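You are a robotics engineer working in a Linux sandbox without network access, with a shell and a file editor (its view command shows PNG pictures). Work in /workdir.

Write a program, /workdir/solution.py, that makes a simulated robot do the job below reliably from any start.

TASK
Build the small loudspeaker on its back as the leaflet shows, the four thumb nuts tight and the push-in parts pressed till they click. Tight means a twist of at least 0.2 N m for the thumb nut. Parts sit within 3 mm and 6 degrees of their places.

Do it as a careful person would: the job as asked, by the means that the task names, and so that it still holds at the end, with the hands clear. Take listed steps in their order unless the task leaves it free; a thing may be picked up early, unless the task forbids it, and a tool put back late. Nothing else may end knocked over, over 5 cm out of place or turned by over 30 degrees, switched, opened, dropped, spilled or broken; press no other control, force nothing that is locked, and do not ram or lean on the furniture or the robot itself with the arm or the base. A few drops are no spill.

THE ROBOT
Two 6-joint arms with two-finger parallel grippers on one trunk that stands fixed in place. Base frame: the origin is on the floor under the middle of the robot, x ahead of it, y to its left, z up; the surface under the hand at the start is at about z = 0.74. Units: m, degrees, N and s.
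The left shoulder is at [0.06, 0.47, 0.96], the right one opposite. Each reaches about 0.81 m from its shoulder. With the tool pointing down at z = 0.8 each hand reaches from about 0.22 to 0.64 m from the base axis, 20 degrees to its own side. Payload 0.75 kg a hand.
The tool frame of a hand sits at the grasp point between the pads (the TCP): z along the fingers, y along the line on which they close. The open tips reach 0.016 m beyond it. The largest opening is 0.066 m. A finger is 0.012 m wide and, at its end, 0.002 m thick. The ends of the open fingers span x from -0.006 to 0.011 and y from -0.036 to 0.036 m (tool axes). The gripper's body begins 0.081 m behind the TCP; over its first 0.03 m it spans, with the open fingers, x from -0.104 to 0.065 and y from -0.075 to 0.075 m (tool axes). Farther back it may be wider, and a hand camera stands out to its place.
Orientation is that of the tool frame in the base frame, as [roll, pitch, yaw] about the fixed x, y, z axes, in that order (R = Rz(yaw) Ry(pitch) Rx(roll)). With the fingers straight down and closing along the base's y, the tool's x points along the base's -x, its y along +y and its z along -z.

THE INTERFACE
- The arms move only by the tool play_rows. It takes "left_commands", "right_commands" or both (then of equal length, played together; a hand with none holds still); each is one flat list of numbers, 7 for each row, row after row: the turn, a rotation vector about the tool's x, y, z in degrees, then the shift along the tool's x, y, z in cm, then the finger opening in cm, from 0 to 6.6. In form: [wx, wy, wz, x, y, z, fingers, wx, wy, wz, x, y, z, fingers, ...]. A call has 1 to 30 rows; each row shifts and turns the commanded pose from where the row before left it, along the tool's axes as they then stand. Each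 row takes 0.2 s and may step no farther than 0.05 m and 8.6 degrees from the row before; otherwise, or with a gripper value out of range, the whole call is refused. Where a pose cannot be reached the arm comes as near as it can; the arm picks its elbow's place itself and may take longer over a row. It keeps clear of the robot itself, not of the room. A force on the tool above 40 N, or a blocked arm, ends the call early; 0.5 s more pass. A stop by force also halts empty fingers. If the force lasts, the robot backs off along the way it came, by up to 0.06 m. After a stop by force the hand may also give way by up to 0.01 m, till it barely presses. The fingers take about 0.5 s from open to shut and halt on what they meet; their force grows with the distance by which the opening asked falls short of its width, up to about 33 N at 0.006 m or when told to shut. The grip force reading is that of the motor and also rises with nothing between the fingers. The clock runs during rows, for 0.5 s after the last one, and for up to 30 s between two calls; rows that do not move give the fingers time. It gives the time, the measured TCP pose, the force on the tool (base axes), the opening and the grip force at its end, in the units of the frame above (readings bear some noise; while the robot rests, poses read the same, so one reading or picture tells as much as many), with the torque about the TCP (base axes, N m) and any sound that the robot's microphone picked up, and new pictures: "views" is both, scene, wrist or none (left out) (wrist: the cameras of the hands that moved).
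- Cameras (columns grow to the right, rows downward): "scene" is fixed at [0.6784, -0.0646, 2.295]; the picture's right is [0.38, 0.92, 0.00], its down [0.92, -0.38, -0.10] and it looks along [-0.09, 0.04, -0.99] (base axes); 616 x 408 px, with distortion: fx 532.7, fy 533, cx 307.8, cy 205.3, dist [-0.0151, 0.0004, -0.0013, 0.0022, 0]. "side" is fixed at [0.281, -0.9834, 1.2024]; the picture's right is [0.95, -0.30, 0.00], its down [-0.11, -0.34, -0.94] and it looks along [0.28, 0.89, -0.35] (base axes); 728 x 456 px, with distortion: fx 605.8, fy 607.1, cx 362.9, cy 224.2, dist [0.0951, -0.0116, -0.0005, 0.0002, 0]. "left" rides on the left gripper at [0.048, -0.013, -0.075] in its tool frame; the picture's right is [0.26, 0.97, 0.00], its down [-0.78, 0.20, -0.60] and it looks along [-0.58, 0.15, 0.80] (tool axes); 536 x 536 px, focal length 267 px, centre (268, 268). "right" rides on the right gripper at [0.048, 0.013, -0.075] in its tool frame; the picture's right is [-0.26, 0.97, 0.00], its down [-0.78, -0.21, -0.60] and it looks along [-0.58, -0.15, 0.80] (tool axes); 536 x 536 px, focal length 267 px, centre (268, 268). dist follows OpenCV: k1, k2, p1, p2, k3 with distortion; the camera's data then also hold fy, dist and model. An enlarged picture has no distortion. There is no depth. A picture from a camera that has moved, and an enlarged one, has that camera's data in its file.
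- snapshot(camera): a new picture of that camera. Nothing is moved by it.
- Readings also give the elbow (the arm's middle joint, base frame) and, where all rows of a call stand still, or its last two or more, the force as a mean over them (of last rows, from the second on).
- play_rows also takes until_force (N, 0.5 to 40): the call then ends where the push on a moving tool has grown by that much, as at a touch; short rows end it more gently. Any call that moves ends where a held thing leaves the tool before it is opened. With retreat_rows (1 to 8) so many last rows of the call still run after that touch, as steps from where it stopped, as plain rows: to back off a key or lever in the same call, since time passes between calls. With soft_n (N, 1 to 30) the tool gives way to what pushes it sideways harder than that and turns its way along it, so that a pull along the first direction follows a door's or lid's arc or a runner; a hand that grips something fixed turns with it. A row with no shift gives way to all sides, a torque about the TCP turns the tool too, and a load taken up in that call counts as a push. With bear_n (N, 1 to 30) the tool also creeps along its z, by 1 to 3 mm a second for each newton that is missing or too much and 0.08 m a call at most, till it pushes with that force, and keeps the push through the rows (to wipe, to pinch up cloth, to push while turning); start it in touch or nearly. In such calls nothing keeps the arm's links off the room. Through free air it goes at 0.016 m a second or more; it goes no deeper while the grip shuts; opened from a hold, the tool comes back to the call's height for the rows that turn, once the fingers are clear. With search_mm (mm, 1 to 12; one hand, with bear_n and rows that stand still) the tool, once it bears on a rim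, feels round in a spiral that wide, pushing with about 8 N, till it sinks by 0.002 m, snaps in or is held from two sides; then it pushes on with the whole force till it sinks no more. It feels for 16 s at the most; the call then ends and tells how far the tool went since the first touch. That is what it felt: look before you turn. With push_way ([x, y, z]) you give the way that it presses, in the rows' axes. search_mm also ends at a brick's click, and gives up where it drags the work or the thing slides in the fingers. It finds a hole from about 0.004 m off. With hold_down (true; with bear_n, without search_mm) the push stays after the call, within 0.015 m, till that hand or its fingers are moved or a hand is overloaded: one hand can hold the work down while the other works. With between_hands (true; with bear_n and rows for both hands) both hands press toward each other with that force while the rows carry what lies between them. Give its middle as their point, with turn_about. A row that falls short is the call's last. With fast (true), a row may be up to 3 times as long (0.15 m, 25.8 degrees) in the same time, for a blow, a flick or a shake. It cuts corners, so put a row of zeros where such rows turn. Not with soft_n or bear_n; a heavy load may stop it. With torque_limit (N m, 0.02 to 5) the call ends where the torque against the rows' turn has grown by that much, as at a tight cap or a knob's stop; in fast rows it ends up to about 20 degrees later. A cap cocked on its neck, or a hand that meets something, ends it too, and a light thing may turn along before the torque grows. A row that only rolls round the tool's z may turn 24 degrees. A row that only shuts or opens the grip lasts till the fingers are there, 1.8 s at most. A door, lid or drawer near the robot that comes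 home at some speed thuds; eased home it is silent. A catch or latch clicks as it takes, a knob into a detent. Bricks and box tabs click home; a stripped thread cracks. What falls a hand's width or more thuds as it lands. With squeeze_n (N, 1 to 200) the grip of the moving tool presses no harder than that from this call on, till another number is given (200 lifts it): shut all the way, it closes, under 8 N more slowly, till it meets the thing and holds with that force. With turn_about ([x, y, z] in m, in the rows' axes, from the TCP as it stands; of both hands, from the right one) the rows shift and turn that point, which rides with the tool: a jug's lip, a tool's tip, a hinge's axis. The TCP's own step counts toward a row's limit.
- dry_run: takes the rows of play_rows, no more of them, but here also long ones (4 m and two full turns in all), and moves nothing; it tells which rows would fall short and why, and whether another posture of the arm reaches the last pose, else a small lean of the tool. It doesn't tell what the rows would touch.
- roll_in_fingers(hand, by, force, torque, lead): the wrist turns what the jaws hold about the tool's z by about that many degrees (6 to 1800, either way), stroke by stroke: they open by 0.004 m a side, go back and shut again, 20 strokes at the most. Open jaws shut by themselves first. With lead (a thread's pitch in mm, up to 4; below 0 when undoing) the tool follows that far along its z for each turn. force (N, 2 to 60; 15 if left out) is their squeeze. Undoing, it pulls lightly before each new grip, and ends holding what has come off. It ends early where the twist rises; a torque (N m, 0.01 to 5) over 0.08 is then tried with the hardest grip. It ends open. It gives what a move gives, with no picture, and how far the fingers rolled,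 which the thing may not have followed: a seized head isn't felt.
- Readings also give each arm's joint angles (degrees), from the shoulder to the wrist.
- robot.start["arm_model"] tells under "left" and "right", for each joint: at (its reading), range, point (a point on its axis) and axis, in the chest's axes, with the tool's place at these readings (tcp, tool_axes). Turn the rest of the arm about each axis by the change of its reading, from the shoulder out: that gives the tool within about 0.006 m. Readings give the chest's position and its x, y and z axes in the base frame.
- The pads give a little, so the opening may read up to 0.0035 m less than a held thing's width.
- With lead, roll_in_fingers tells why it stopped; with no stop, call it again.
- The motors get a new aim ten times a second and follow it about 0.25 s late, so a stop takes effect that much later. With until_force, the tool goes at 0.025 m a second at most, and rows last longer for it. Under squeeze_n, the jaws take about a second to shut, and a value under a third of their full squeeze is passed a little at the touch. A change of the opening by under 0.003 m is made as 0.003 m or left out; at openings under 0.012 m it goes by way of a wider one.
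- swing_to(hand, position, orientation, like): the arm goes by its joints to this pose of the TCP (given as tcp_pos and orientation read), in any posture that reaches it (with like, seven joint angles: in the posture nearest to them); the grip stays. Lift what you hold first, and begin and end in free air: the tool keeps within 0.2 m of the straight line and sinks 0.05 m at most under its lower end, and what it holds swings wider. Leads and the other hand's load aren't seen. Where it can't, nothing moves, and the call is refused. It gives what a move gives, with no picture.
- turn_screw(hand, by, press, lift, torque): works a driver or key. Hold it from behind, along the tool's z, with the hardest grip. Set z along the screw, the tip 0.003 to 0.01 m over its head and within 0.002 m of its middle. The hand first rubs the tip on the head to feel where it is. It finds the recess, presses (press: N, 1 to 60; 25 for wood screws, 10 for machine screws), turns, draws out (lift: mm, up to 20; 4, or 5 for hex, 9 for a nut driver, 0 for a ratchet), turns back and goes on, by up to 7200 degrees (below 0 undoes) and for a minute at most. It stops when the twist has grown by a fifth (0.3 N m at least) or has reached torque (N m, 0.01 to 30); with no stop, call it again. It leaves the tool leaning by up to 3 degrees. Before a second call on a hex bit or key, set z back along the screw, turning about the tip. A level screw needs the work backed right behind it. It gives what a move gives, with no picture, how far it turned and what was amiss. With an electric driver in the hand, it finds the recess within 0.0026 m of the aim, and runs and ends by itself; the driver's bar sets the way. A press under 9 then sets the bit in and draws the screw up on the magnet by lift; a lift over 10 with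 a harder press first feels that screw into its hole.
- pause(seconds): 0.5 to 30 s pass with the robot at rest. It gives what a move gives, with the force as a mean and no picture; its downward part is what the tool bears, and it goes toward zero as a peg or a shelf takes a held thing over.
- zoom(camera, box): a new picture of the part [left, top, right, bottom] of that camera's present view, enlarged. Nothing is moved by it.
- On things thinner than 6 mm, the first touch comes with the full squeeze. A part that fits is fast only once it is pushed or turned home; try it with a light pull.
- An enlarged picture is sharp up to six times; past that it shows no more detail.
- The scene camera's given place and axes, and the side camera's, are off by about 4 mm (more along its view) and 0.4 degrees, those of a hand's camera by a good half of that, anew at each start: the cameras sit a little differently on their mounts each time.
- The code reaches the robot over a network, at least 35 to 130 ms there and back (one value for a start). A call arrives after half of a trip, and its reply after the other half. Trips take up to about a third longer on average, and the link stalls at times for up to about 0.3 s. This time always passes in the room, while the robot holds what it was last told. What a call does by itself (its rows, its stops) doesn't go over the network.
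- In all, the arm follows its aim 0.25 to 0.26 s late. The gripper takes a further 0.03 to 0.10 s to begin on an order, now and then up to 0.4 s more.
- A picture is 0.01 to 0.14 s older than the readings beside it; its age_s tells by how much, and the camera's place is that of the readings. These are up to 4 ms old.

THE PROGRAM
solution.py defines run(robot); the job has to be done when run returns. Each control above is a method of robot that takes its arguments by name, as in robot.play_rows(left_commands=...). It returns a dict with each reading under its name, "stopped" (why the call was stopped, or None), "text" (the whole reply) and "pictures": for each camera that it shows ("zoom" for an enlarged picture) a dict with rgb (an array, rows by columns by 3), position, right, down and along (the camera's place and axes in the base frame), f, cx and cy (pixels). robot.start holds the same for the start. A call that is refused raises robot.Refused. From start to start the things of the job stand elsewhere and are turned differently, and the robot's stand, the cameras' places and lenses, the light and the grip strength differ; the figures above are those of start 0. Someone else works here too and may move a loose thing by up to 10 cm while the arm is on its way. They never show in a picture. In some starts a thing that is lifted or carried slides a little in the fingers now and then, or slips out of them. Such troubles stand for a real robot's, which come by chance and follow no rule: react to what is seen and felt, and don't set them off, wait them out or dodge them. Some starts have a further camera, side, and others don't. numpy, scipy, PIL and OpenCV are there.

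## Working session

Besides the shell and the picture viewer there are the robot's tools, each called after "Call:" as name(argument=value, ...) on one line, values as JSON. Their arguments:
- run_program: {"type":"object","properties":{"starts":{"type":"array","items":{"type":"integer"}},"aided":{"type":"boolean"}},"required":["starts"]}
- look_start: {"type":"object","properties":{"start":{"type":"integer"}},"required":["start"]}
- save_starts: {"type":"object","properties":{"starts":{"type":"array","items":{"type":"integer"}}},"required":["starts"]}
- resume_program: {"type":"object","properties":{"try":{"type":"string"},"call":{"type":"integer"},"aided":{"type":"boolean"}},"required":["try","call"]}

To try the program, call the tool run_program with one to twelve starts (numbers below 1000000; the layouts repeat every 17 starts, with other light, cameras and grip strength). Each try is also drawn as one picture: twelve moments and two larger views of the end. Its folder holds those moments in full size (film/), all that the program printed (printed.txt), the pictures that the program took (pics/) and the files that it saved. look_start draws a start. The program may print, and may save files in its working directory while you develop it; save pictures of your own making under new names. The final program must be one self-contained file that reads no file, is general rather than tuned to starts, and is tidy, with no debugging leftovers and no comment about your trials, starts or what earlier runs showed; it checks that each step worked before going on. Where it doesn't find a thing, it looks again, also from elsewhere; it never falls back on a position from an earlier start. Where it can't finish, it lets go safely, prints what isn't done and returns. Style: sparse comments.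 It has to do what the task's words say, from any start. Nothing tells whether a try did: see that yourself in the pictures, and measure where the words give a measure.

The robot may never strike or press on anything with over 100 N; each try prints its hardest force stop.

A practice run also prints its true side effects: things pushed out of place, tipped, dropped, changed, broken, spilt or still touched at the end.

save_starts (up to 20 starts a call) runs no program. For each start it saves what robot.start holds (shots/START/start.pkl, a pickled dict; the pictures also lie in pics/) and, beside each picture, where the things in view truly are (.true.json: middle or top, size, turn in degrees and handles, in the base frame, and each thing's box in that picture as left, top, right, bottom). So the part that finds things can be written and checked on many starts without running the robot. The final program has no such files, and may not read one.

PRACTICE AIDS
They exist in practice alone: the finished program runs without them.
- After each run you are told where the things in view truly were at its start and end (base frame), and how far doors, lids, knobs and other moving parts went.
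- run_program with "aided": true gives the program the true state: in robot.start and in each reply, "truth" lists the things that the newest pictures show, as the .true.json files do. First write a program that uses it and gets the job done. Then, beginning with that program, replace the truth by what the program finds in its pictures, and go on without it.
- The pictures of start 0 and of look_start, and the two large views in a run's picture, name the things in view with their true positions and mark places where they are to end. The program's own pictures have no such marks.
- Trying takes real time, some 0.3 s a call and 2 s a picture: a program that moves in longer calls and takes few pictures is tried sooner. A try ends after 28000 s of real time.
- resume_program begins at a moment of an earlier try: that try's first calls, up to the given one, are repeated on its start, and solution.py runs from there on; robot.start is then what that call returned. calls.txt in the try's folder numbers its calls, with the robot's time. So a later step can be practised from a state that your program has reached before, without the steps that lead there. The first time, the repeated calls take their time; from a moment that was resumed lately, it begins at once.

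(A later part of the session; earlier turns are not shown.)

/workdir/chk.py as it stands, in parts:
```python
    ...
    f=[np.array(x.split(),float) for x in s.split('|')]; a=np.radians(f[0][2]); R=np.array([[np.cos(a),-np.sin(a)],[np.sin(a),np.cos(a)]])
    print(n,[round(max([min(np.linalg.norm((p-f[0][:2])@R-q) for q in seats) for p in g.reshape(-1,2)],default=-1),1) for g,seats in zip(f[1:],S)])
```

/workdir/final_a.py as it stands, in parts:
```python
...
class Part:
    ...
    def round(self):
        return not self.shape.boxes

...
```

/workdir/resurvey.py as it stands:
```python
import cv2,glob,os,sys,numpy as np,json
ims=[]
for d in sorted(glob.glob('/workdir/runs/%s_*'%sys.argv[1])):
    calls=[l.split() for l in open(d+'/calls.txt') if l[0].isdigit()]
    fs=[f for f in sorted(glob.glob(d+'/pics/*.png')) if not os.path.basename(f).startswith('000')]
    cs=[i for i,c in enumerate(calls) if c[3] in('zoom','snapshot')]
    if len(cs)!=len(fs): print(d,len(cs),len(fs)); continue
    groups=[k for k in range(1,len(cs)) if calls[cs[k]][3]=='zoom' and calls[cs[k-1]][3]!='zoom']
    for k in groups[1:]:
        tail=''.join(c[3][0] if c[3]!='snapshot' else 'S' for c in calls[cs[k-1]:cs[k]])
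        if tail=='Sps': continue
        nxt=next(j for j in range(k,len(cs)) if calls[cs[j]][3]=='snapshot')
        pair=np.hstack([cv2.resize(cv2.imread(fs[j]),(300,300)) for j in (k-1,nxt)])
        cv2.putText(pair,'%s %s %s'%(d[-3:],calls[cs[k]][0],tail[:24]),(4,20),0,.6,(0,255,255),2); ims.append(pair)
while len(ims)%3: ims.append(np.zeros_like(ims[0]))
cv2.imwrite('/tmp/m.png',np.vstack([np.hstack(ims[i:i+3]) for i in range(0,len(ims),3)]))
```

Call:
run_program(starts=[239,240,241,242,243,244,245,246,247,248,249,250], aided=false)

```text
start 239: the program ran to its end; ended at 1153 s after 666 calls; force stops 0; side effects: none; picture: runs/051_start239/film.png
truly, at the start (base frame, m): speaker cabinet middle [0.416, -0.154, 0.785], turned -174.0 degrees; damping block middle [0.647, -0.074, 0.752], turned -49.0 degrees; damping block middle [0.563, 0.009, 0.752], turned -76.0 degrees; speaker baffle middle [0.765, -0.413, 0.763], turned 154.0 degrees; crossover board middle [0.662, 0.113, 0.752], turned 125.0 degrees; thumb nut middle [0.59, -0.542, 0.747], turned 21.0 degrees; thumb nut middle [0.437, -0.358, 0.747], turned -43.0 degrees; thumb nut middle [0.399, -0.308, 0.747], turned 98.0 degrees; thumb nut middle [0.314, -0.357, 0.747], turned 64.0 degrees; woofer middle [0.362, 0.126, 0.775], turned -42.0 degrees; tweeter middle [0.526, 0.15, 0.756], turned -110.0 degrees; bass vent middle [0.505, 0.489, 0.755], turned -136.0 degrees; bass vent middle [0.5, 0.239, 0.755], turned 34.0 degrees; level knob middle [0.403, 0.015, 0.749], turned 5.0 degrees
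truly, at the end (base frame, m): speaker cabinet middle [0.299, -0.006, 0.785], turned 93.0 degrees; damping block middle [0.278, -0.057, 0.762], turned -87.0 degrees; damping block middle [0.326, -0.055, 0.762], turned 93.0 degrees; speaker baffle middle [0.299, -0.005, 0.824], turned 93.0 degrees; crossover board middle [0.295, 0.066, 0.769], turned 92.0 degrees; thumb nut middle [0.24, -0.123, 0.831], turned -62.0 degrees; thumb nut middle [0.367, -0.117, 0.831], turned -139.0 degrees; thumb nut middle [0.23, 0.105, 0.831], turned 32.0 degrees; thumb nut middle [0.357, 0.111, 0.831], turned -44.0 degrees; woofer middle [0.301, -0.055, 0.815], turned 44.0 degrees; tweeter middle [0.296, 0.053, 0.818], turned 88.0 degrees; bass vent middle [0.248, 0.023, 0.808], turned -11.0 degrees; bass vent middle [0.348, 0.027, 0.808], turned -5.0 degrees; level knob middle [0.294, 0.103, 0.836], turned -62.0 degrees

start 240: the program ran to its end; ended at 1202 s after 685 calls; force stops 0; side effects: none; picture: runs/051_start240/film.png
truly, at the start (base frame, m): speaker cabinet middle [0.553, 0.13, 0.785], turned -89.0 degrees; damping block middle [0.643, 0.482, 0.752], turned 80.0 degrees; damping block middle [0.552, 0.481, 0.752], turned -90.0 degrees; speaker baffle middle [0.685, -0.295, 0.765], turned 152.0 degrees; crossover board middle [0.762, 0.532, 0.752], turned 159.0 degrees; thumb nut middle [0.405, 0.064, 0.747], turned 64.0 degrees; thumb nut middle [0.407, -0.102, 0.747], turned 131.0 degrees; thumb nut middle [0.515, -0.053, 0.747], turned -22.0 degrees; thumb nut middle [0.372, -0.218, 0.747], turned -135.0 degrees; woofer middle [0.635, 0.373, 0.775], turned 174.0 degrees; tweeter middle [0.521, 0.338, 0.756], turned 14.0 degrees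; bass vent middle [0.47, 0.493, 0.755], turned 139.0 degrees; bass vent middle [0.427, 0.368, 0.755], turned 5.0 degrees; level knob middle [0.685, 0.154, 0.749], turned 3.0 degrees; baffle rest middle [0.651, -0.196, 0.747], turned -97.0 degrees
truly, at the end (base frame, m): speaker cabinet middle [0.298, 0.058, 0.785], turned -89.0 degrees; damping block middle [0.321, 0.109, 0.762], turned -89.0 degrees; damping block middle [0.273, 0.108, 0.762], turned -89.0 degrees; speaker baffle middle [0.299, 0.059, 0.824], turned -89.0 degrees; thumb nut middle [0.233, 0.171, 0.831], turned -174.0 degrees; thumb nut middle [0.361, 0.173, 0.831], turned -116.0 degrees; thumb nut middle [0.236, -0.057, 0.831], turned 124.0 degrees; thumb nut middle [0.364, -0.055, 0.831], turned -19.0 degrees; woofer middle [0.298, 0.109, 0.815], turned -135.0 degrees; tweeter middle [0.3, 0.001, 0.818], turned 142.0 degrees; bass vent middle [0.25, 0.028, 0.808], turned -119.0 degrees; bass vent middle [0.349, 0.03, 0.808], turned -157.0 degrees; level knob middle [0.301, -0.049, 0.836], turned 108.0 degrees

start 241: the program ran to its end; ended at 1028 s after 571 calls; force stops 0; side effects: none; picture: runs/051_start241/film.png
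truly, at the start (base frame, m): speaker cabinet middle [0.443, 0.127, 0.785], turned -177.0 degrees; damping block middle [0.487, 0.468, 0.752], turned -151.0 degrees; damping block middle [0.585, 0.517, 0.752], turned -174.0 degrees; speaker baffle middle [0.569, -0.345, 0.759], turned 41.0 degrees; crossover board middle [0.477, 0.32, 0.752], turned -50.0 degrees; thumb nut middle [0.528, -0.056, 0.747], turned 76.0 degrees; thumb nut middle [0.327, -0.007, 0.747], turned -90.0 degrees; thumb nut middle [0.432, -0.035, 0.747], turned -172.0 degrees; thumb nut middle [0.52, -0.15, 0.747], turned 167.0 degrees; woofer middle [0.335, 0.403, 0.775], turned 75.0 degrees; tweeter middle [0.612, 0.432, 0.756], turned 19.0 degrees; bass vent middle [0.705, 0.545, 0.755], turned -81.0 degrees; bass vent middle [0.774, 0.46, 0.755], turned 138.0 degrees; level knob middle [0.345, -0.133, 0.749], turned 71.0 degrees; baffle rest middle [0.693, -0.16, 0.747], turned -78.0 degrees
truly, at the end (base frame, m): speaker cabinet middle [0.299, 0.05, 0.785], turned -92.0 degrees; damping block middle [0.276, 0.101, 0.762], turned -91.0 degrees; damping block middle [0.325, 0.1, 0.762], turned 89.0 degrees; speaker baffle middle [0.299, 0.05, 0.824], turned -91.0 degrees; crossover board middle [0.297, -0.022, 0.769], turned -92.0 degrees; thumb nut middle [0.366, 0.162, 0.831], turned -166.0 degrees; thumb nut middle [0.238, 0.166, 0.831], turned 36.0 degrees; thumb nut middle [0.36, -0.066, 0.831], turned -57.0 degrees; thumb nut middle [0.232, -0.062, 0.831], turned -81.0 degrees; woofer middle [0.301, 0.099, 0.815], turned 104.0 degrees; tweeter middle [0.298, -0.008, 0.818], turned -27.0 degrees; bass vent middle [0.249, 0.021, 0.808], turned 171.0 degrees; bass vent middle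 [0.349, 0.018, 0.808], turned 66.0 degrees; level knob middle [0.297, -0.058, 0.836], turned 85.0 degrees

start 242: the program ran to its end; ended at 1017 s after 590 calls; force stops 0; side effects: none; picture: runs/051_start242/film.png
truly, at the start (base frame, m): speaker cabinet middle [0.565, -0.08, 0.785], turned -87.0 degrees; damping block middle [0.463, 0.235, 0.752], turned 83.0 degrees; damping block middle [0.619, 0.351, 0.752], turned -48.0 degrees; speaker baffle middle [0.609, -0.576, 0.752], turned 146.0 degrees; crossover board middle [0.494, 0.147, 0.752], turned -154.0 degrees; thumb nut middle [0.46, -0.264, 0.747], turned -83.0 degrees; thumb nut middle [0.38, -0.186, 0.747], turned 78.0 degrees; thumb nut middle [0.581, -0.259, 0.747], turned 27.0 degrees; thumb nut middle [0.47, -0.327, 0.747], turned 32.0 degrees; woofer middle [0.466, 0.479, 0.775], turned 28.0 degrees; tweeter middle [0.748, 0.288, 0.756], turned 0.0 degrees; bass vent middle [0.356, 0.032, 0.755], turned 175.0 degrees; bass vent middle [0.338, 0.172, 0.755], turned 40.0 degrees; level knob middle [0.44, -0.023, 0.749], turned 58.0 degrees
truly, at the end (base frame, m): speaker cabinet middle [0.298, 0.042, 0.785], turned -95.0 degrees; damping block middle [0.327, 0.09, 0.762], turned 85.0 degrees; speaker baffle middle [0.298, 0.041, 0.824], turned -95.0 degrees; crossover board middle [0.292, -0.03, 0.769], turned -95.0 degrees; thumb nut middle [0.371, 0.15, 0.831], turned 56.0 degrees; thumb nut middle [0.244, 0.161, 0.831], turned 138.0 degrees; thumb nut middle [0.225, -0.067, 0.831], turned 109.0 degrees; thumb nut middle [0.353, -0.077, 0.831], turned 154.0 degrees; woofer middle [0.302, 0.091, 0.815], turned -169.0 degrees; tweeter middle [0.293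, -0.017, 0.818], turned -138.0 degrees; bass vent middle [0.345, 0.007, 0.808], turned 31.0 degrees; bass vent middle [0.246, 0.015, 0.808], turned -132.0 degrees; level knob middle [0.289, -0.067, 0.836], turned 11.0 degrees

start 243: the program ran to its end; ended at 979 s after 558 calls; force stops 0; side effects: none; picture: runs/051_start243/film.png
truly, at the start (base frame, m): speaker cabinet middle [0.559, 0.089, 0.785], turned -3.0 degrees; damping block middle [0.61, 0.443, 0.752], turned 150.0 degrees; damping block middle [0.436, 0.443, 0.752], turned 100.0 degrees; speaker baffle middle [0.638, -0.397, 0.763], turned -7.0 degrees; crossover board middle [0.557, 0.237, 0.752], turned -38.0 degrees; thumb nut middle [0.336, 0.078, 0.747], turned 91.0 degrees; thumb nut middle [0.314, -0.307, 0.747], turned -79.0 degrees; thumb nut middle [0.287, -0.074, 0.747], turned 151.0 degrees; thumb nut middle [0.332, -0.232, 0.747], turned -95.0 degrees; woofer middle [0.416, 0.27, 0.775], turned 36.0 degrees; tweeter middle [0.529, 0.518, 0.756], turned -62.0 degrees; bass vent middle [0.632, 0.324, 0.755], turned -13.0 degrees; bass vent middle [0.361, 0.152, 0.755], turned 73.0 degrees; level knob middle [0.526, -0.212, 0.749], turned -49.0 degrees; baffle rest middle [0.688, -0.277, 0.747], turned -97.0 degrees
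truly, at the end (base frame, m): speaker cabinet middle [0.297, 0.05, 0.785], turned -92.0 degrees; damping block middle [0.324, 0.099, 0.762], turned -92.0 degrees; damping block middle [0.274, 0.101, 0.762], turned 88.0 degrees; speaker baffle middle [0.297, 0.049, 0.824], turned -92.0 degrees; thumb nut middle [0.237, 0.166, 0.831], turned 136.0 degrees; thumb nut middle [0.229, -0.062, 0.831], turned 35.0 degrees; thumb nut middle [0.365, 0.161, 0.831], turned -89.0 degrees; thumb nut middle [0.357, -0.066, 0.831], turned 25.0 degrees; woofer middle [0.298, 0.099, 0.815], turned -85.0 degrees; tweeter middle [0.295, -0.008, 0.818], turned -28.0 degrees; bass vent middle [0.346, 0.018, 0.808], turned 21.0 degrees; bass vent middle [0.246, 0.021, 0.808], turned 149.0 degrees; level knob middle [0.293, -0.058, 0.836], turned -96.0 degrees

start 244: the program ran to its end; ended at 1002 s after 593 calls; force stops 0; side effects: none; picture: runs/051_start244/film.png
truly, at the start (base frame, m): speaker cabinet middle [0.5, -0.014, 0.785], turned -2.0 degrees; damping block middle [0.397, 0.242, 0.752], turned 48.0 degrees; damping block middle [0.345, 0.473, 0.752], turned 117.0 degrees; speaker baffle middle [0.706, -0.427, 0.762], turned -43.0 degrees; crossover board middle [0.287, 0.114, 0.752], turned 8.0 degrees; thumb nut middle [0.492, -0.178, 0.747], turned 50.0 degrees; thumb nut middle [0.312, -0.208, 0.747], turned -142.0 degrees; thumb nut middle [0.645, -0.157, 0.747], turned -9.0 degrees; woofer middle [0.518, 0.187, 0.775], turned -79.0 degrees; tweeter middle [0.621, 0.497, 0.756], turned -84.0 degrees; bass vent middle [0.611, 0.326, 0.755], turned 65.0 degrees; bass vent middle [0.544, 0.434, 0.755], turned -125.0 degrees; level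 knob middle [0.559, -0.178, 0.749], turned 74.0 degrees
truly, at the end (base frame, m): speaker cabinet middle [0.292, 0.034, 0.785], turned -96.0 degrees; damping block middle [0.32, 0.081, 0.762], turned -95.0 degrees; speaker baffle middle [0.291, 0.033, 0.824], turned -96.0 degrees; crossover board middle [0.285, -0.038, 0.769], turned -96.0 degrees; thumb nut middle [0.345, -0.086, 0.831], turned 154.0 degrees; thumb nut middle [0.239, 0.154, 0.831], turned -51.0 degrees; thumb nut middle [0.367, 0.141, 0.831], turned 46.0 degrees; thumb nut middle [0.218, -0.073, 0.831], turned 166.0 degrees; woofer middle [0.296, 0.083, 0.815], turned -54.0 degrees; tweeter middle [0.286, -0.025, 0.818], turned -91.0 degrees; bass vent middle [0.239, 0.008, 0.808], turned 137.0 degrees; bass vent middle [0.338, -0.002, 0.808], turned 11.0 degrees; level knob middle [0.281, -0.074, 0.836], turned -126.0 degrees

start 245: the program ran to its end; ended at 1083 s after 629 calls; force stops 0; side effects: none; picture: runs/051_start245/film.png
truly, at the start (base frame, m): speaker cabinet middle [0.55, 0.016, 0.785], turned 169.0 degrees; damping block middle [0.596, 0.488, 0.752], turned 62.0 degrees; damping block middle [0.383, 0.215, 0.752], turned -12.0 degrees; speaker baffle middle [0.518, -0.472, 0.766], turned -17.0 degrees; crossover board middle [0.642, 0.186, 0.752], turned -132.0 degrees; thumb nut middle [0.517, -0.2, 0.747], turned -91.0 degrees; thumb nut middle [0.322, -0.081, 0.747], turned -80.0 degrees; thumb nut middle [0.428, -0.156, 0.747], turned 35.0 degrees; woofer middle [0.412, 0.402, 0.775], turned -21.0 degrees; tweeter middle [0.569, 0.298, 0.756], turned 84.0 degrees; bass vent middle [0.665, 0.355, 0.755], turned 165.0 degrees; bass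 vent middle [0.347, 0.146, 0.755], turned -174.0 degrees; level knob middle [0.648, -0.137, 0.749], turned -5.0 degrees
truly, at the end (base frame, m): speaker cabinet middle [0.295, 0.029, 0.785], turned -92.0 degrees; damping block middle [0.321, 0.078, 0.762], turned -92.0 degrees; damping block middle [0.274, 0.08, 0.762], turned 88.0 degrees; speaker baffle middle [0.295, 0.028, 0.824], turned -92.0 degrees; thumb nut middle [0.227, -0.082, 0.831], turned 29.0 degrees; thumb nut middle [0.236, 0.145, 0.831], turned 81.0 degrees; thumb nut middle [0.364, 0.14, 0.831], turned -146.0 degrees; thumb nut middle [0.355, -0.088, 0.831], turned -138.0 degrees; woofer middle [0.297, 0.078, 0.815], turned -173.0 degrees; tweeter middle [0.292, -0.03, 0.818], turned -98.0 degrees; bass vent middle [0.343, -0.004, 0.808], turned 53.0 degrees; bass vent middle [0.243, 0.0, 0.808], turned 169.0 degrees; level knob middle [0.29, -0.08, 0.836], turned -142.0 degrees

start 246: the program ran to its end; ended at 966 s after 576 calls; force stops 0; side effects: none; picture: runs/051_start246/film.png
truly, at the start (base frame, m): speaker cabinet middle [0.562, 0.142, 0.785], turned 2.0 degrees; damping block middle [0.33, 0.181, 0.752], turned -14.0 degrees; damping block middle [0.622, 0.626, 0.752], turned -65.0 degrees; speaker baffle middle [0.587, -0.273, 0.765], turned 163.0 degrees; crossover board middle [0.623, 0.46, 0.752], turned 143.0 degrees; thumb nut middle [0.372, -0.16, 0.747], turned 96.0 degrees; thumb nut middle [0.463, -0.088, 0.747], turned 171.0 degrees; thumb nut middle [0.414, -0.033, 0.747], turned -180.0 degrees; woofer middle [0.372, 0.373, 0.775], turned 86.0 degrees; tweeter middle [0.488, 0.513, 0.756], turned -29.0 degrees; bass vent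 middle [0.656, 0.374, 0.755], turned 11.0 degrees; bass vent middle [0.521, 0.33, 0.755], turned 80.0 degrees; level knob middle [0.58, -0.031, 0.749], turned -36.0 degrees; leaflet middle [0.824, 0.194, 0.873], turned -89.0 degrees
truly, at the end (base frame, m): speaker cabinet middle [0.298, 0.051, 0.785], turned -92.0 degrees; damping block middle [0.277, 0.102, 0.762], turned 89.0 degrees; damping block middle [0.324, 0.102, 0.762], turned 88.0 degrees; speaker baffle middle [0.299, 0.052, 0.824], turned -92.0 degrees; crossover board middle [0.296, -0.021, 0.769], turned -91.0 degrees; thumb nut middle [0.359, -0.064, 0.831], turned -146.0 degrees; thumb nut middle [0.365, 0.163, 0.831], turned 39.0 degrees; thumb nut middle [0.231, -0.061, 0.831], turned -141.0 degrees; thumb nut middle [0.237, 0.167, 0.831], turned -51.0 degrees; woofer middle [0.3, 0.102, 0.815], turned 114.0 degrees; tweeter middle [0.297, -0.006, 0.818], turned -17.0 degrees; bass vent middle [0.348, 0.02, 0.808], turned 150.0 degrees; bass vent middle [0.248, 0.023, 0.808], turned -157.0 degrees; level knob middle [0.296, -0.056, 0.836], turned -21.0 degrees

start 247: the program ran to its end; ended at 1086 s after 619 calls; force stops 0; side effects: none; picture: runs/051_start247/film.png
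truly, at the start (base frame, m): speaker cabinet middle [0.399, -0.079, 0.785], turned 85.0 degrees; damping block middle [0.394, 0.107, 0.752], turned -69.0 degrees; damping block middle [0.519, 0.455, 0.752], turned 46.0 degrees; speaker baffle middle [0.694, -0.46, 0.765], turned 69.0 degrees; crossover board middle [0.572, 0.258, 0.752], turned -22.0 degrees; thumb nut middle [0.555, -0.074, 0.747], turned 54.0 degrees; thumb nut middle [0.513, -0.283, 0.747], turned 57.0 degrees; thumb nut middle [0.357, -0.319, 0.747], turned 135.0 degrees; thumb nut middle [0.382, -0.488, 0.747], turned 175.0 degrees; woofer middle [0.606, 0.043, 0.775], turned -156.0 degrees; tweeter middle [0.64, 0.46, 0.756], turned 1.0 degrees; bass vent middle [0.734, 0.394, 0.755], turned 175.0 degrees; bass vent middle [0.313, 0.211, 0.755], turned 2.0 degrees; level knob middle [0.614, -0.103, 0.749], turned 90.0 degrees
truly, at the end (base frame, m): speaker cabinet middle [0.293, 0.03, 0.785], turned 91.0 degrees; damping block middle [0.318, -0.021, 0.762], turned -89.0 degrees; speaker baffle middle [0.292, 0.03, 0.824], turned 91.0 degrees; crossover board middle [0.292, 0.102, 0.769], turned 91.0 degrees; thumb nut middle [0.227, 0.143, 0.831], turned -97.0 degrees; thumb nut middle [0.23, -0.085, 0.831], turned -44.0 degrees; thumb nut middle [0.358, -0.084, 0.831], turned 22.0 degrees; thumb nut middle [0.355, 0.144, 0.831], turned 133.0 degrees; woofer middle [0.293, -0.02, 0.815], turned -142.0 degrees; tweeter middle [0.291, 0.088, 0.818], turned 149.0 degrees; bass vent middle [0.242, 0.059, 0.808], turned -54.0 degrees; bass vent middle [0.342, 0.06, 0.808], turned 79.0 degrees; level knob middle [0.291, 0.138, 0.836], turned 162.0 degrees

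start 248: the program ran to its end; ended at 1020 s after 582 calls; force stops 0; side effects: none; picture: runs/051_start248/film.png
truly, at the start (base frame, m): speaker cabinet middle [0.518, 0.027, 0.785], turned 95.0 degrees; damping block middle [0.716, 0.369, 0.752], turned -81.0 degrees; damping block middle [0.618, 0.476, 0.752], turned -47.0 degrees; speaker baffle middle [0.579, -0.381, 0.764], turned 121.0 degrees; crossover board middle [0.459, 0.317, 0.752], turned -128.0 degrees; thumb nut middle [0.382, 0.07, 0.747], turned -38.0 degrees; thumb nut middle [0.484, -0.171, 0.747], turned -74.0 degrees; thumb nut middle [0.379, -0.297, 0.747], turned 16.0 degrees; woofer middle [0.337, 0.266, 0.775], turned -81.0 degrees; tweeter middle [0.774, 0.449, 0.756], turned 91.0 degrees; bass vent middle [0.59, 0.287, 0.755], turned -112.0 degrees; bass vent middle [0.482, 0.414, 0.755], turned -2.0 degrees; level knob middle [0.318, -0.01, 0.749], turned 163.0 degrees; baffle rest middle [0.644, -0.258, 0.747], turned -88.0 degrees
truly, at the end (base frame, m): speaker cabinet middle [0.289, 0.026, 0.785], turned 92.0 degrees; damping block middle [0.268, -0.024, 0.762], turned -88.0 degrees; speaker baffle middle [0.289, 0.025, 0.824], turned 92.0 degrees; crossover board middle [0.287, 0.098, 0.769], turned 91.0 degrees; thumb nut middle [0.222, 0.138, 0.831], turned -54.0 degrees; thumb nut middle [0.35, 0.142, 0.831], turned 115.0 degrees; thumb nut middle [0.356, -0.086, 0.831], turned -95.0 degrees; thumb nut middle [0.228, -0.09, 0.831], turned -8.0 degrees; woofer middle [0.29, -0.025, 0.815], turned -79.0 degrees; tweeter middle [0.287, 0.083, 0.818], turned 108.0 degrees; bass vent middle [0.238, 0.054, 0.808], turned 14.0 degrees; bass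 vent middle [0.338, 0.057, 0.808], turned 113.0 degrees; level knob middle [0.286, 0.133, 0.836], turned -130.0 degrees

start 249: the program ran to its end; ended at 1073 s after 623 calls; force stops 0; side effects: none; picture: runs/051_start249/film.png
truly, at the start (base frame, m): speaker cabinet middle [0.431, 0.052, 0.785], turned -51.0 degrees; damping block middle [0.467, 0.467, 0.752], turned 46.0 degrees; damping block middle [0.718, 0.386, 0.752], turned 71.0 degrees; speaker baffle middle [0.729, -0.354, 0.763], turned 111.0 degrees; crossover board middle [0.648, 0.135, 0.752], turned 93.0 degrees; thumb nut middle [0.514, -0.296, 0.747], turned 173.0 degrees; thumb nut middle [0.423, -0.217, 0.747], turned 143.0 degrees; thumb nut middle [0.448, -0.152, 0.747], turned -60.0 degrees; thumb nut middle [0.637, -0.094, 0.747], turned 120.0 degrees; woofer middle [0.538, 0.314, 0.775], turned -108.0 degrees; tweeter middle [0.691, 0.463, 0.756], turned -170.0 degrees; bass vent middle [0.319, 0.299, 0.755], turned -55.0 degrees; bass vent middle [0.38, 0.39, 0.755], turned -140.0 degrees; level knob middle [0.527, -0.179, 0.749], turned -157.0 degrees; baffle rest middle [0.646, -0.271, 0.747], turned -86.0 degrees
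truly, at the end (base frame, m): speaker cabinet middle [0.297, 0.04, 0.785], turned -87.0 degrees; damping block middle [0.27, 0.088, 0.762], turned 93.0 degrees; damping block middle [0.318, 0.091, 0.762], turned -87.0 degrees; speaker baffle middle [0.296, 0.039, 0.824], turned -87.0 degrees; crossover board middle [0.301, -0.032, 0.769], turned -87.0 degrees; thumb nut middle [0.367, -0.071, 0.831], turned -60.0 degrees; thumb nut middle [0.355, 0.157, 0.831], turned -103.0 degrees; thumb nut middle [0.227, 0.15, 0.831], turned 80.0 degrees; thumb nut middle [0.239, -0.078, 0.831], turned -104.0 degrees; woofer middle [0.294, 0.089, 0.815], turned 74.0 degrees; tweeter middle [0.3, -0.019, 0.818], turned -3.0 degrees; bass vent middle [0.348, 0.012, 0.808], turned -19.0 degrees; bass vent middle [0.248, 0.006, 0.808], turned -153.0 degrees; level knob middle [0.302, -0.069, 0.836], turned -140.0 degrees

start 250: the program ran to its end; ended at 1036 s after 583 calls; force stops 0; side effects: none; picture: runs/051_start250/film.png
truly, at the start (base frame, m): speaker cabinet middle [0.433, -0.01, 0.785], turned -132.0 degrees; damping block middle [0.58, 0.466, 0.752], turned 89.0 degrees; damping block middle [0.305, 0.299, 0.752], turned 117.0 degrees; speaker baffle middle [0.598, -0.458, 0.765], turned 32.0 degrees; crossover board middle [0.61, 0.347, 0.752], turned -170.0 degrees; thumb nut middle [0.321, -0.197, 0.747], turned 97.0 degrees; thumb nut middle [0.568, -0.211, 0.747], turned 59.0 degrees; thumb nut middle [0.647, -0.16, 0.747], turned 79.0 degrees; thumb nut middle [0.527, -0.465, 0.747], turned 157.0 degrees; woofer middle [0.606, 0.219, 0.775], turned 90.0 degrees; tweeter middle [0.468, 0.315, 0.756], turned -9.0 degrees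; bass vent middle [0.642, 0.049, 0.755], turned -58.0 degrees; bass vent middle [0.415, 0.398, 0.755], turned -129.0 degrees; level knob middle [0.643, -0.061, 0.749], turned -146.0 degrees
truly, at the end (base frame, m): speaker cabinet middle [0.3, 0.049, 0.785], turned -90.0 degrees; damping block middle [0.277, 0.1, 0.762], turned 90.0 degrees; damping block middle [0.324, 0.099, 0.762], turned -89.0 degrees; speaker baffle middle [0.301, 0.049, 0.824], turned -89.0 degrees; crossover board middle [0.301, -0.023, 0.769], turned -89.0 degrees; thumb nut middle [0.236, 0.162, 0.831], turned -145.0 degrees; thumb nut middle [0.364, 0.163, 0.831], turned -127.0 degrees; thumb nut middle [0.237, -0.066, 0.831], turned -148.0 degrees; thumb nut middle [0.365, -0.065, 0.831], turned -68.0 degrees; woofer middle [0.301, 0.099, 0.815], turned 120.0 degrees; tweeter middle [0.302, -0.009, 0.818], turned 172.0 degrees; bass vent middle [0.351, 0.019, 0.808], turned 174.0 degrees; bass vent middle [0.251, 0.018, 0.808], turned -54.0 degrees; level knob middle [0.302, -0.059, 0.836], turned -12.0 degrees
```

```bash
cd /workdir && for d in runs/051_*; do echo "$d printed: [$(cat $d/printed.txt | tr '\n' '|' | cut -c1-200)]"; done; python3 - <<'E'
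s=open('/workdir/chk.py').read(); i=s.index('D={'); j=s.index('S=[[')
D='''D={
239:"299 -5 93|240 -123 367 -117 230 105 357 111|301 -55|296 53|248 23 348 27|294 103|295 66|278 -57 326 -55",
240:"299 59 -89|233 171 361 173 236 -57 364 -55|298 109|300 1|250 28 349 30|301 -49||321 109 273 108",
241:"299 50 -91|366 162 238 166 360 -66 232 -62|301 99|298 -8|249 21 349 18|297 -58|297 -22|276 101 325 100",
242:"298 41 -95|371 150 244 161 225 -67 353 -77|302 91|293 -17|345 7 246 15|289 -67|292 -30|327 90",
243:"297 49 -92|237 166 229 -62 365 161 357 -66|298 99|295 -8|346 18 246 21|293 -58||324 99 274 101",
244:"291 33 -96|345 -86 239 154 367 141 218 -73|296 83|286 -25|239 8 338 -2|281 -74|285 -38|320 81",
245:"295 28 -92|227 -82 236 145 364 140 355 -88|297 78|292 -30|343 -4 243 0|290 -80||321 78 274 80",
246:"299 52 -92|359 -64 365 163 231 -61 237 167|300 102|297 -6|348 20 248 23|296 -56|296 -21|277 102 324 102",
247:"292 30 91|227 143 230 -85 358 -84 355 144|293 -20|291 88|242 59 342 60|291 138|292 102|318 -21",
248:"289 25 92|222 138 350 142 356 -86 228 -90|290 -25|287 83|238 54 338 57|286 133|287 98|268 -24",
249:"296 39 -87|367 -71 355 157 227 150 239 -78|294 89|300 -19|348 12 248 6|302 -69|301 -32|270 88 318 91",
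250:"301 49 -89|236 162 364 163 237 -66 365 -65|301 99|302 -9|351 19 251 18|302 -59|301 -23|277 100 324 99"}
'''
exec(s[:i]+D+s[j:].replace('round(max','float(round(max').replace('default=-1),1)','default=-1),1))'))
import cv2,glob,numpy as np
ims=[]
for d in sorted(glob.glob('/workdir/runs/051_*')):
    f=sorted(glob.glob(d+'/film/*.png'))[-1]; im=cv2.imread(f); im=cv2.resize(im,(500,int(500*im.shape[0]/im.shape[1])))
    c=np.zeros((320,500,3),np.uint8); c[:min(320,im.shape[0])]=im[:320]; cv2.putText(c,d[-3:],(5,22),0,.7,(0,255,255),2); ims.append(c)
cv2.imwrite('/tmp/ends.png',np.vstack([np.hstack(ims[i:i+4]) for i in (0,4,8)]))
E
python3 resurvey.py 051; cmp solution.py final_a.py && echo same
```

```text
runs/051_start239 printed: []
runs/051_start240 printed: []
runs/051_start241 printed: []
runs/051_start242 printed: []
runs/051_start243 printed: []
runs/051_start244 printed: []
runs/051_start245 printed: []
runs/051_start246 printed: []
runs/051_start247 printed: []
runs/051_start248 printed: []
runs/051_start249 printed: []
runs/051_start250 printed: []
239 [2.4, 0.6, 0.1, 0.9, 0.7, 0.9, 1.5]
240 [1.5, 0.1, 0.0, 0.5, 0.1, -1.0, 1.5]
241 [1.3, 1.5, 0.0, 1.3, 0.1, 0.7, 1.4]
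242 [1.6, 0.4, 0.2, 0.6, 0.6, 0.8, 1.6]
243 [1.2, 0.7, 1.0, 0.7, 1.0, -1.0, 1.7]
244 [2.7, 0.4, 1.1, 0.9, 1.4, 1.6, 0.8]
245 [1.7, 0.3, 1.0, 1.0, 1.2, -1.0, 1.6]
246 [2.3, 0.7, 0.0, 0.8, 0.8, 1.2, 1.0]
247 [1.5, 0.1, 0.0, 1.0, 0.9, 1.3, 2.0]
248 [1.6, 0.7, 0.0, 0.8, 0.8, 1.2, 2.1]
249 [1.3, 0.6, 1.0, 0.6, 0.4, 1.5, 1.2]
250 [2.3, 0.9, 0.0, 1.0, 0.9, 1.3, 1.6]
same
```

View /tmp/ends.png

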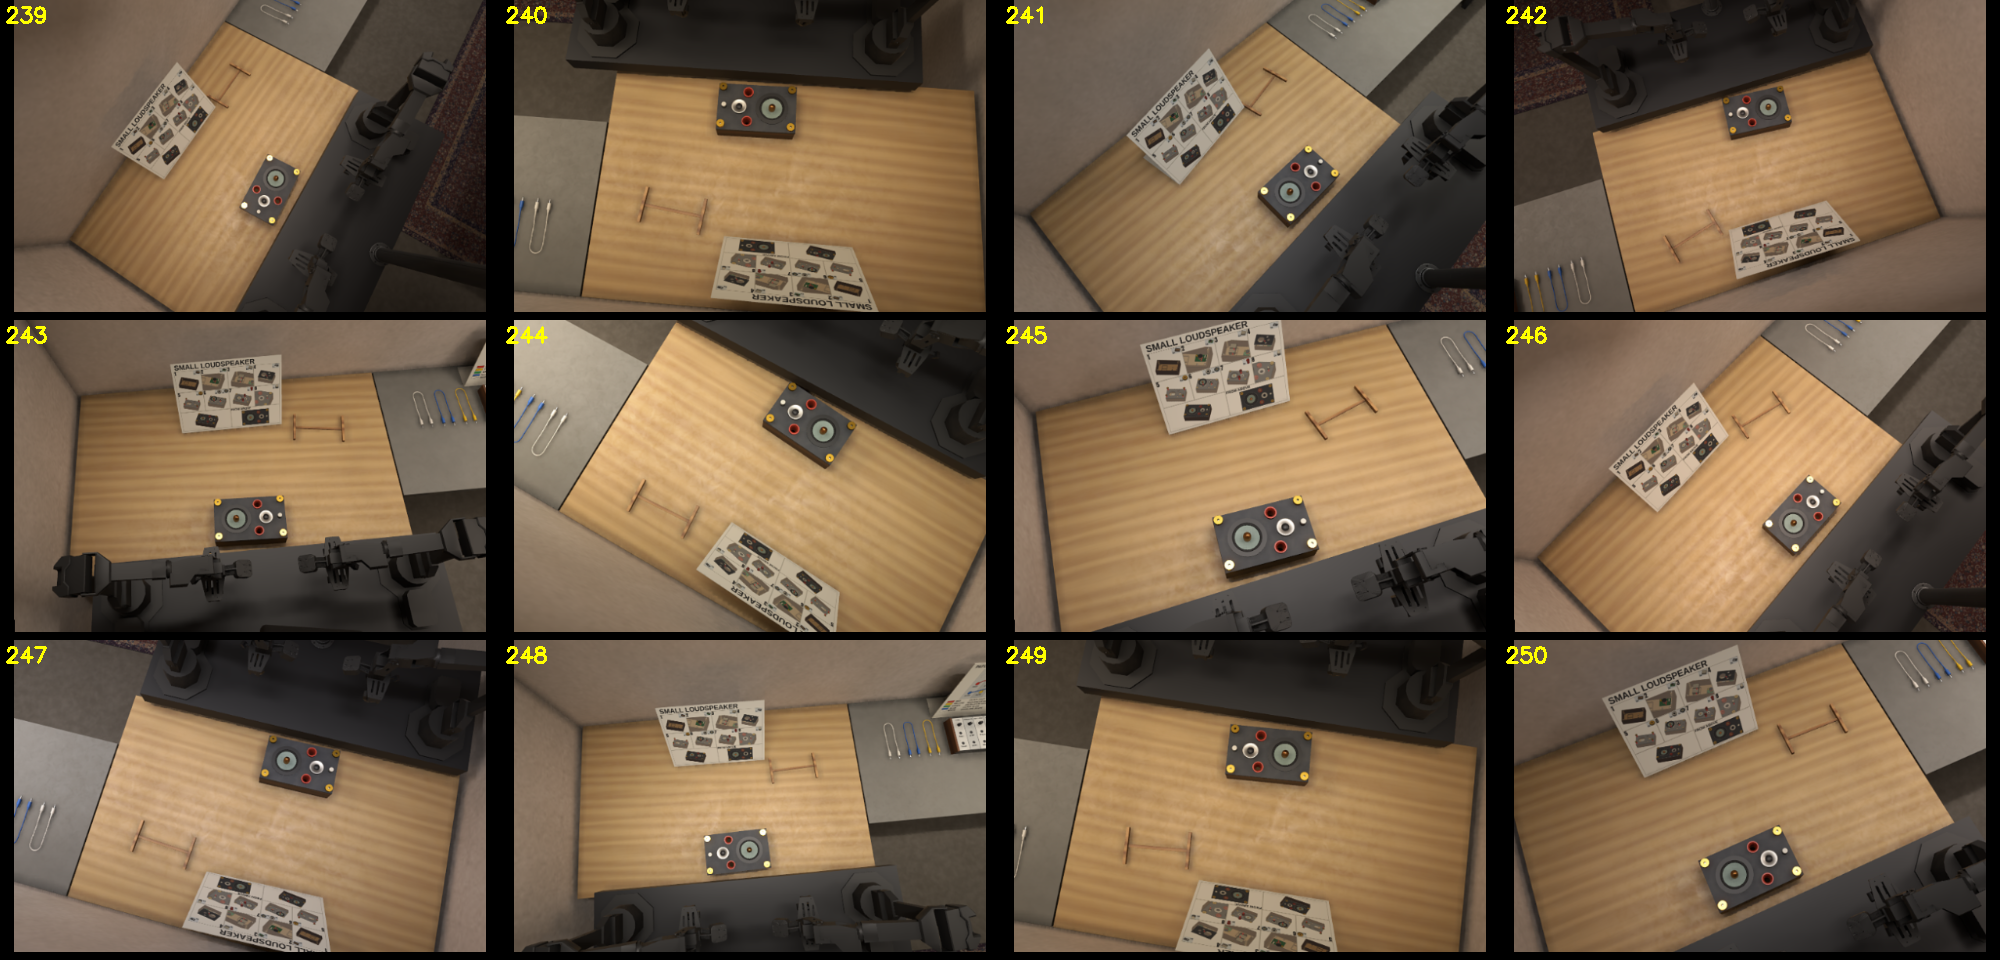

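View /tmp/m.png

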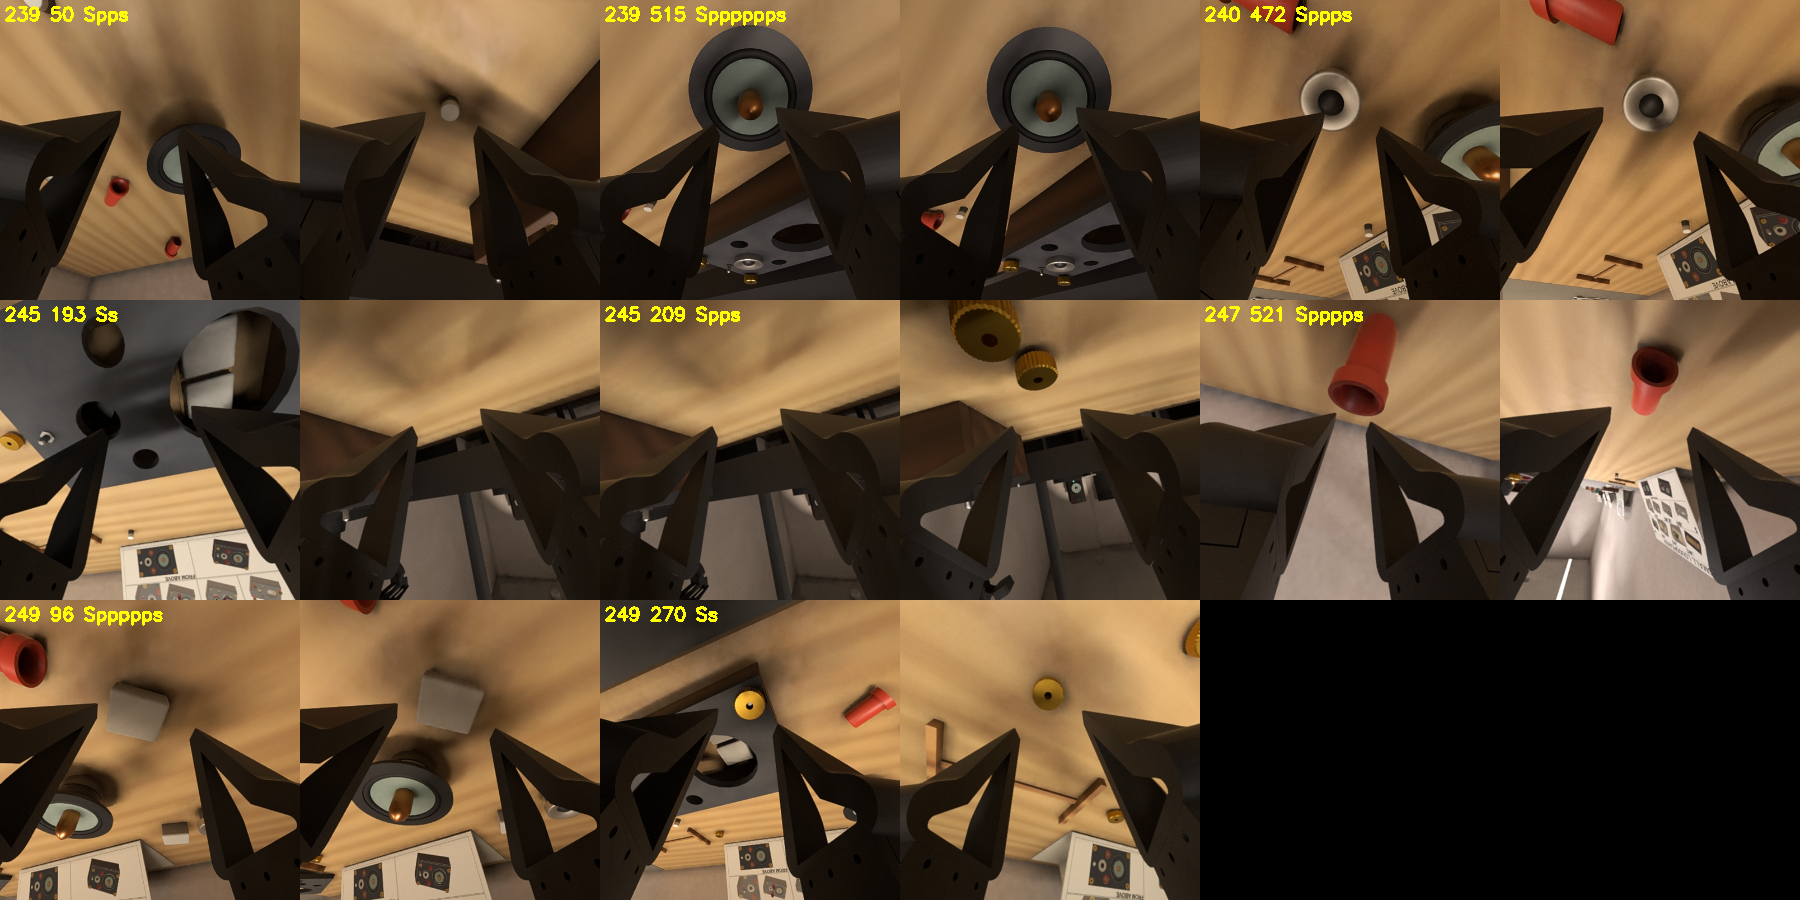

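```bash
cd /workdir && cmp solution.py final_a.py && echo same && python3 -c "import ast;ast.parse(open('solution.py').read());print('parses')" && wc -l solution.py && grep -nE "open\(|truth|imwrite|pickle|np\.load|\.save\(" solution.py | head
```

```text
same
parses
2110 solution.py
```

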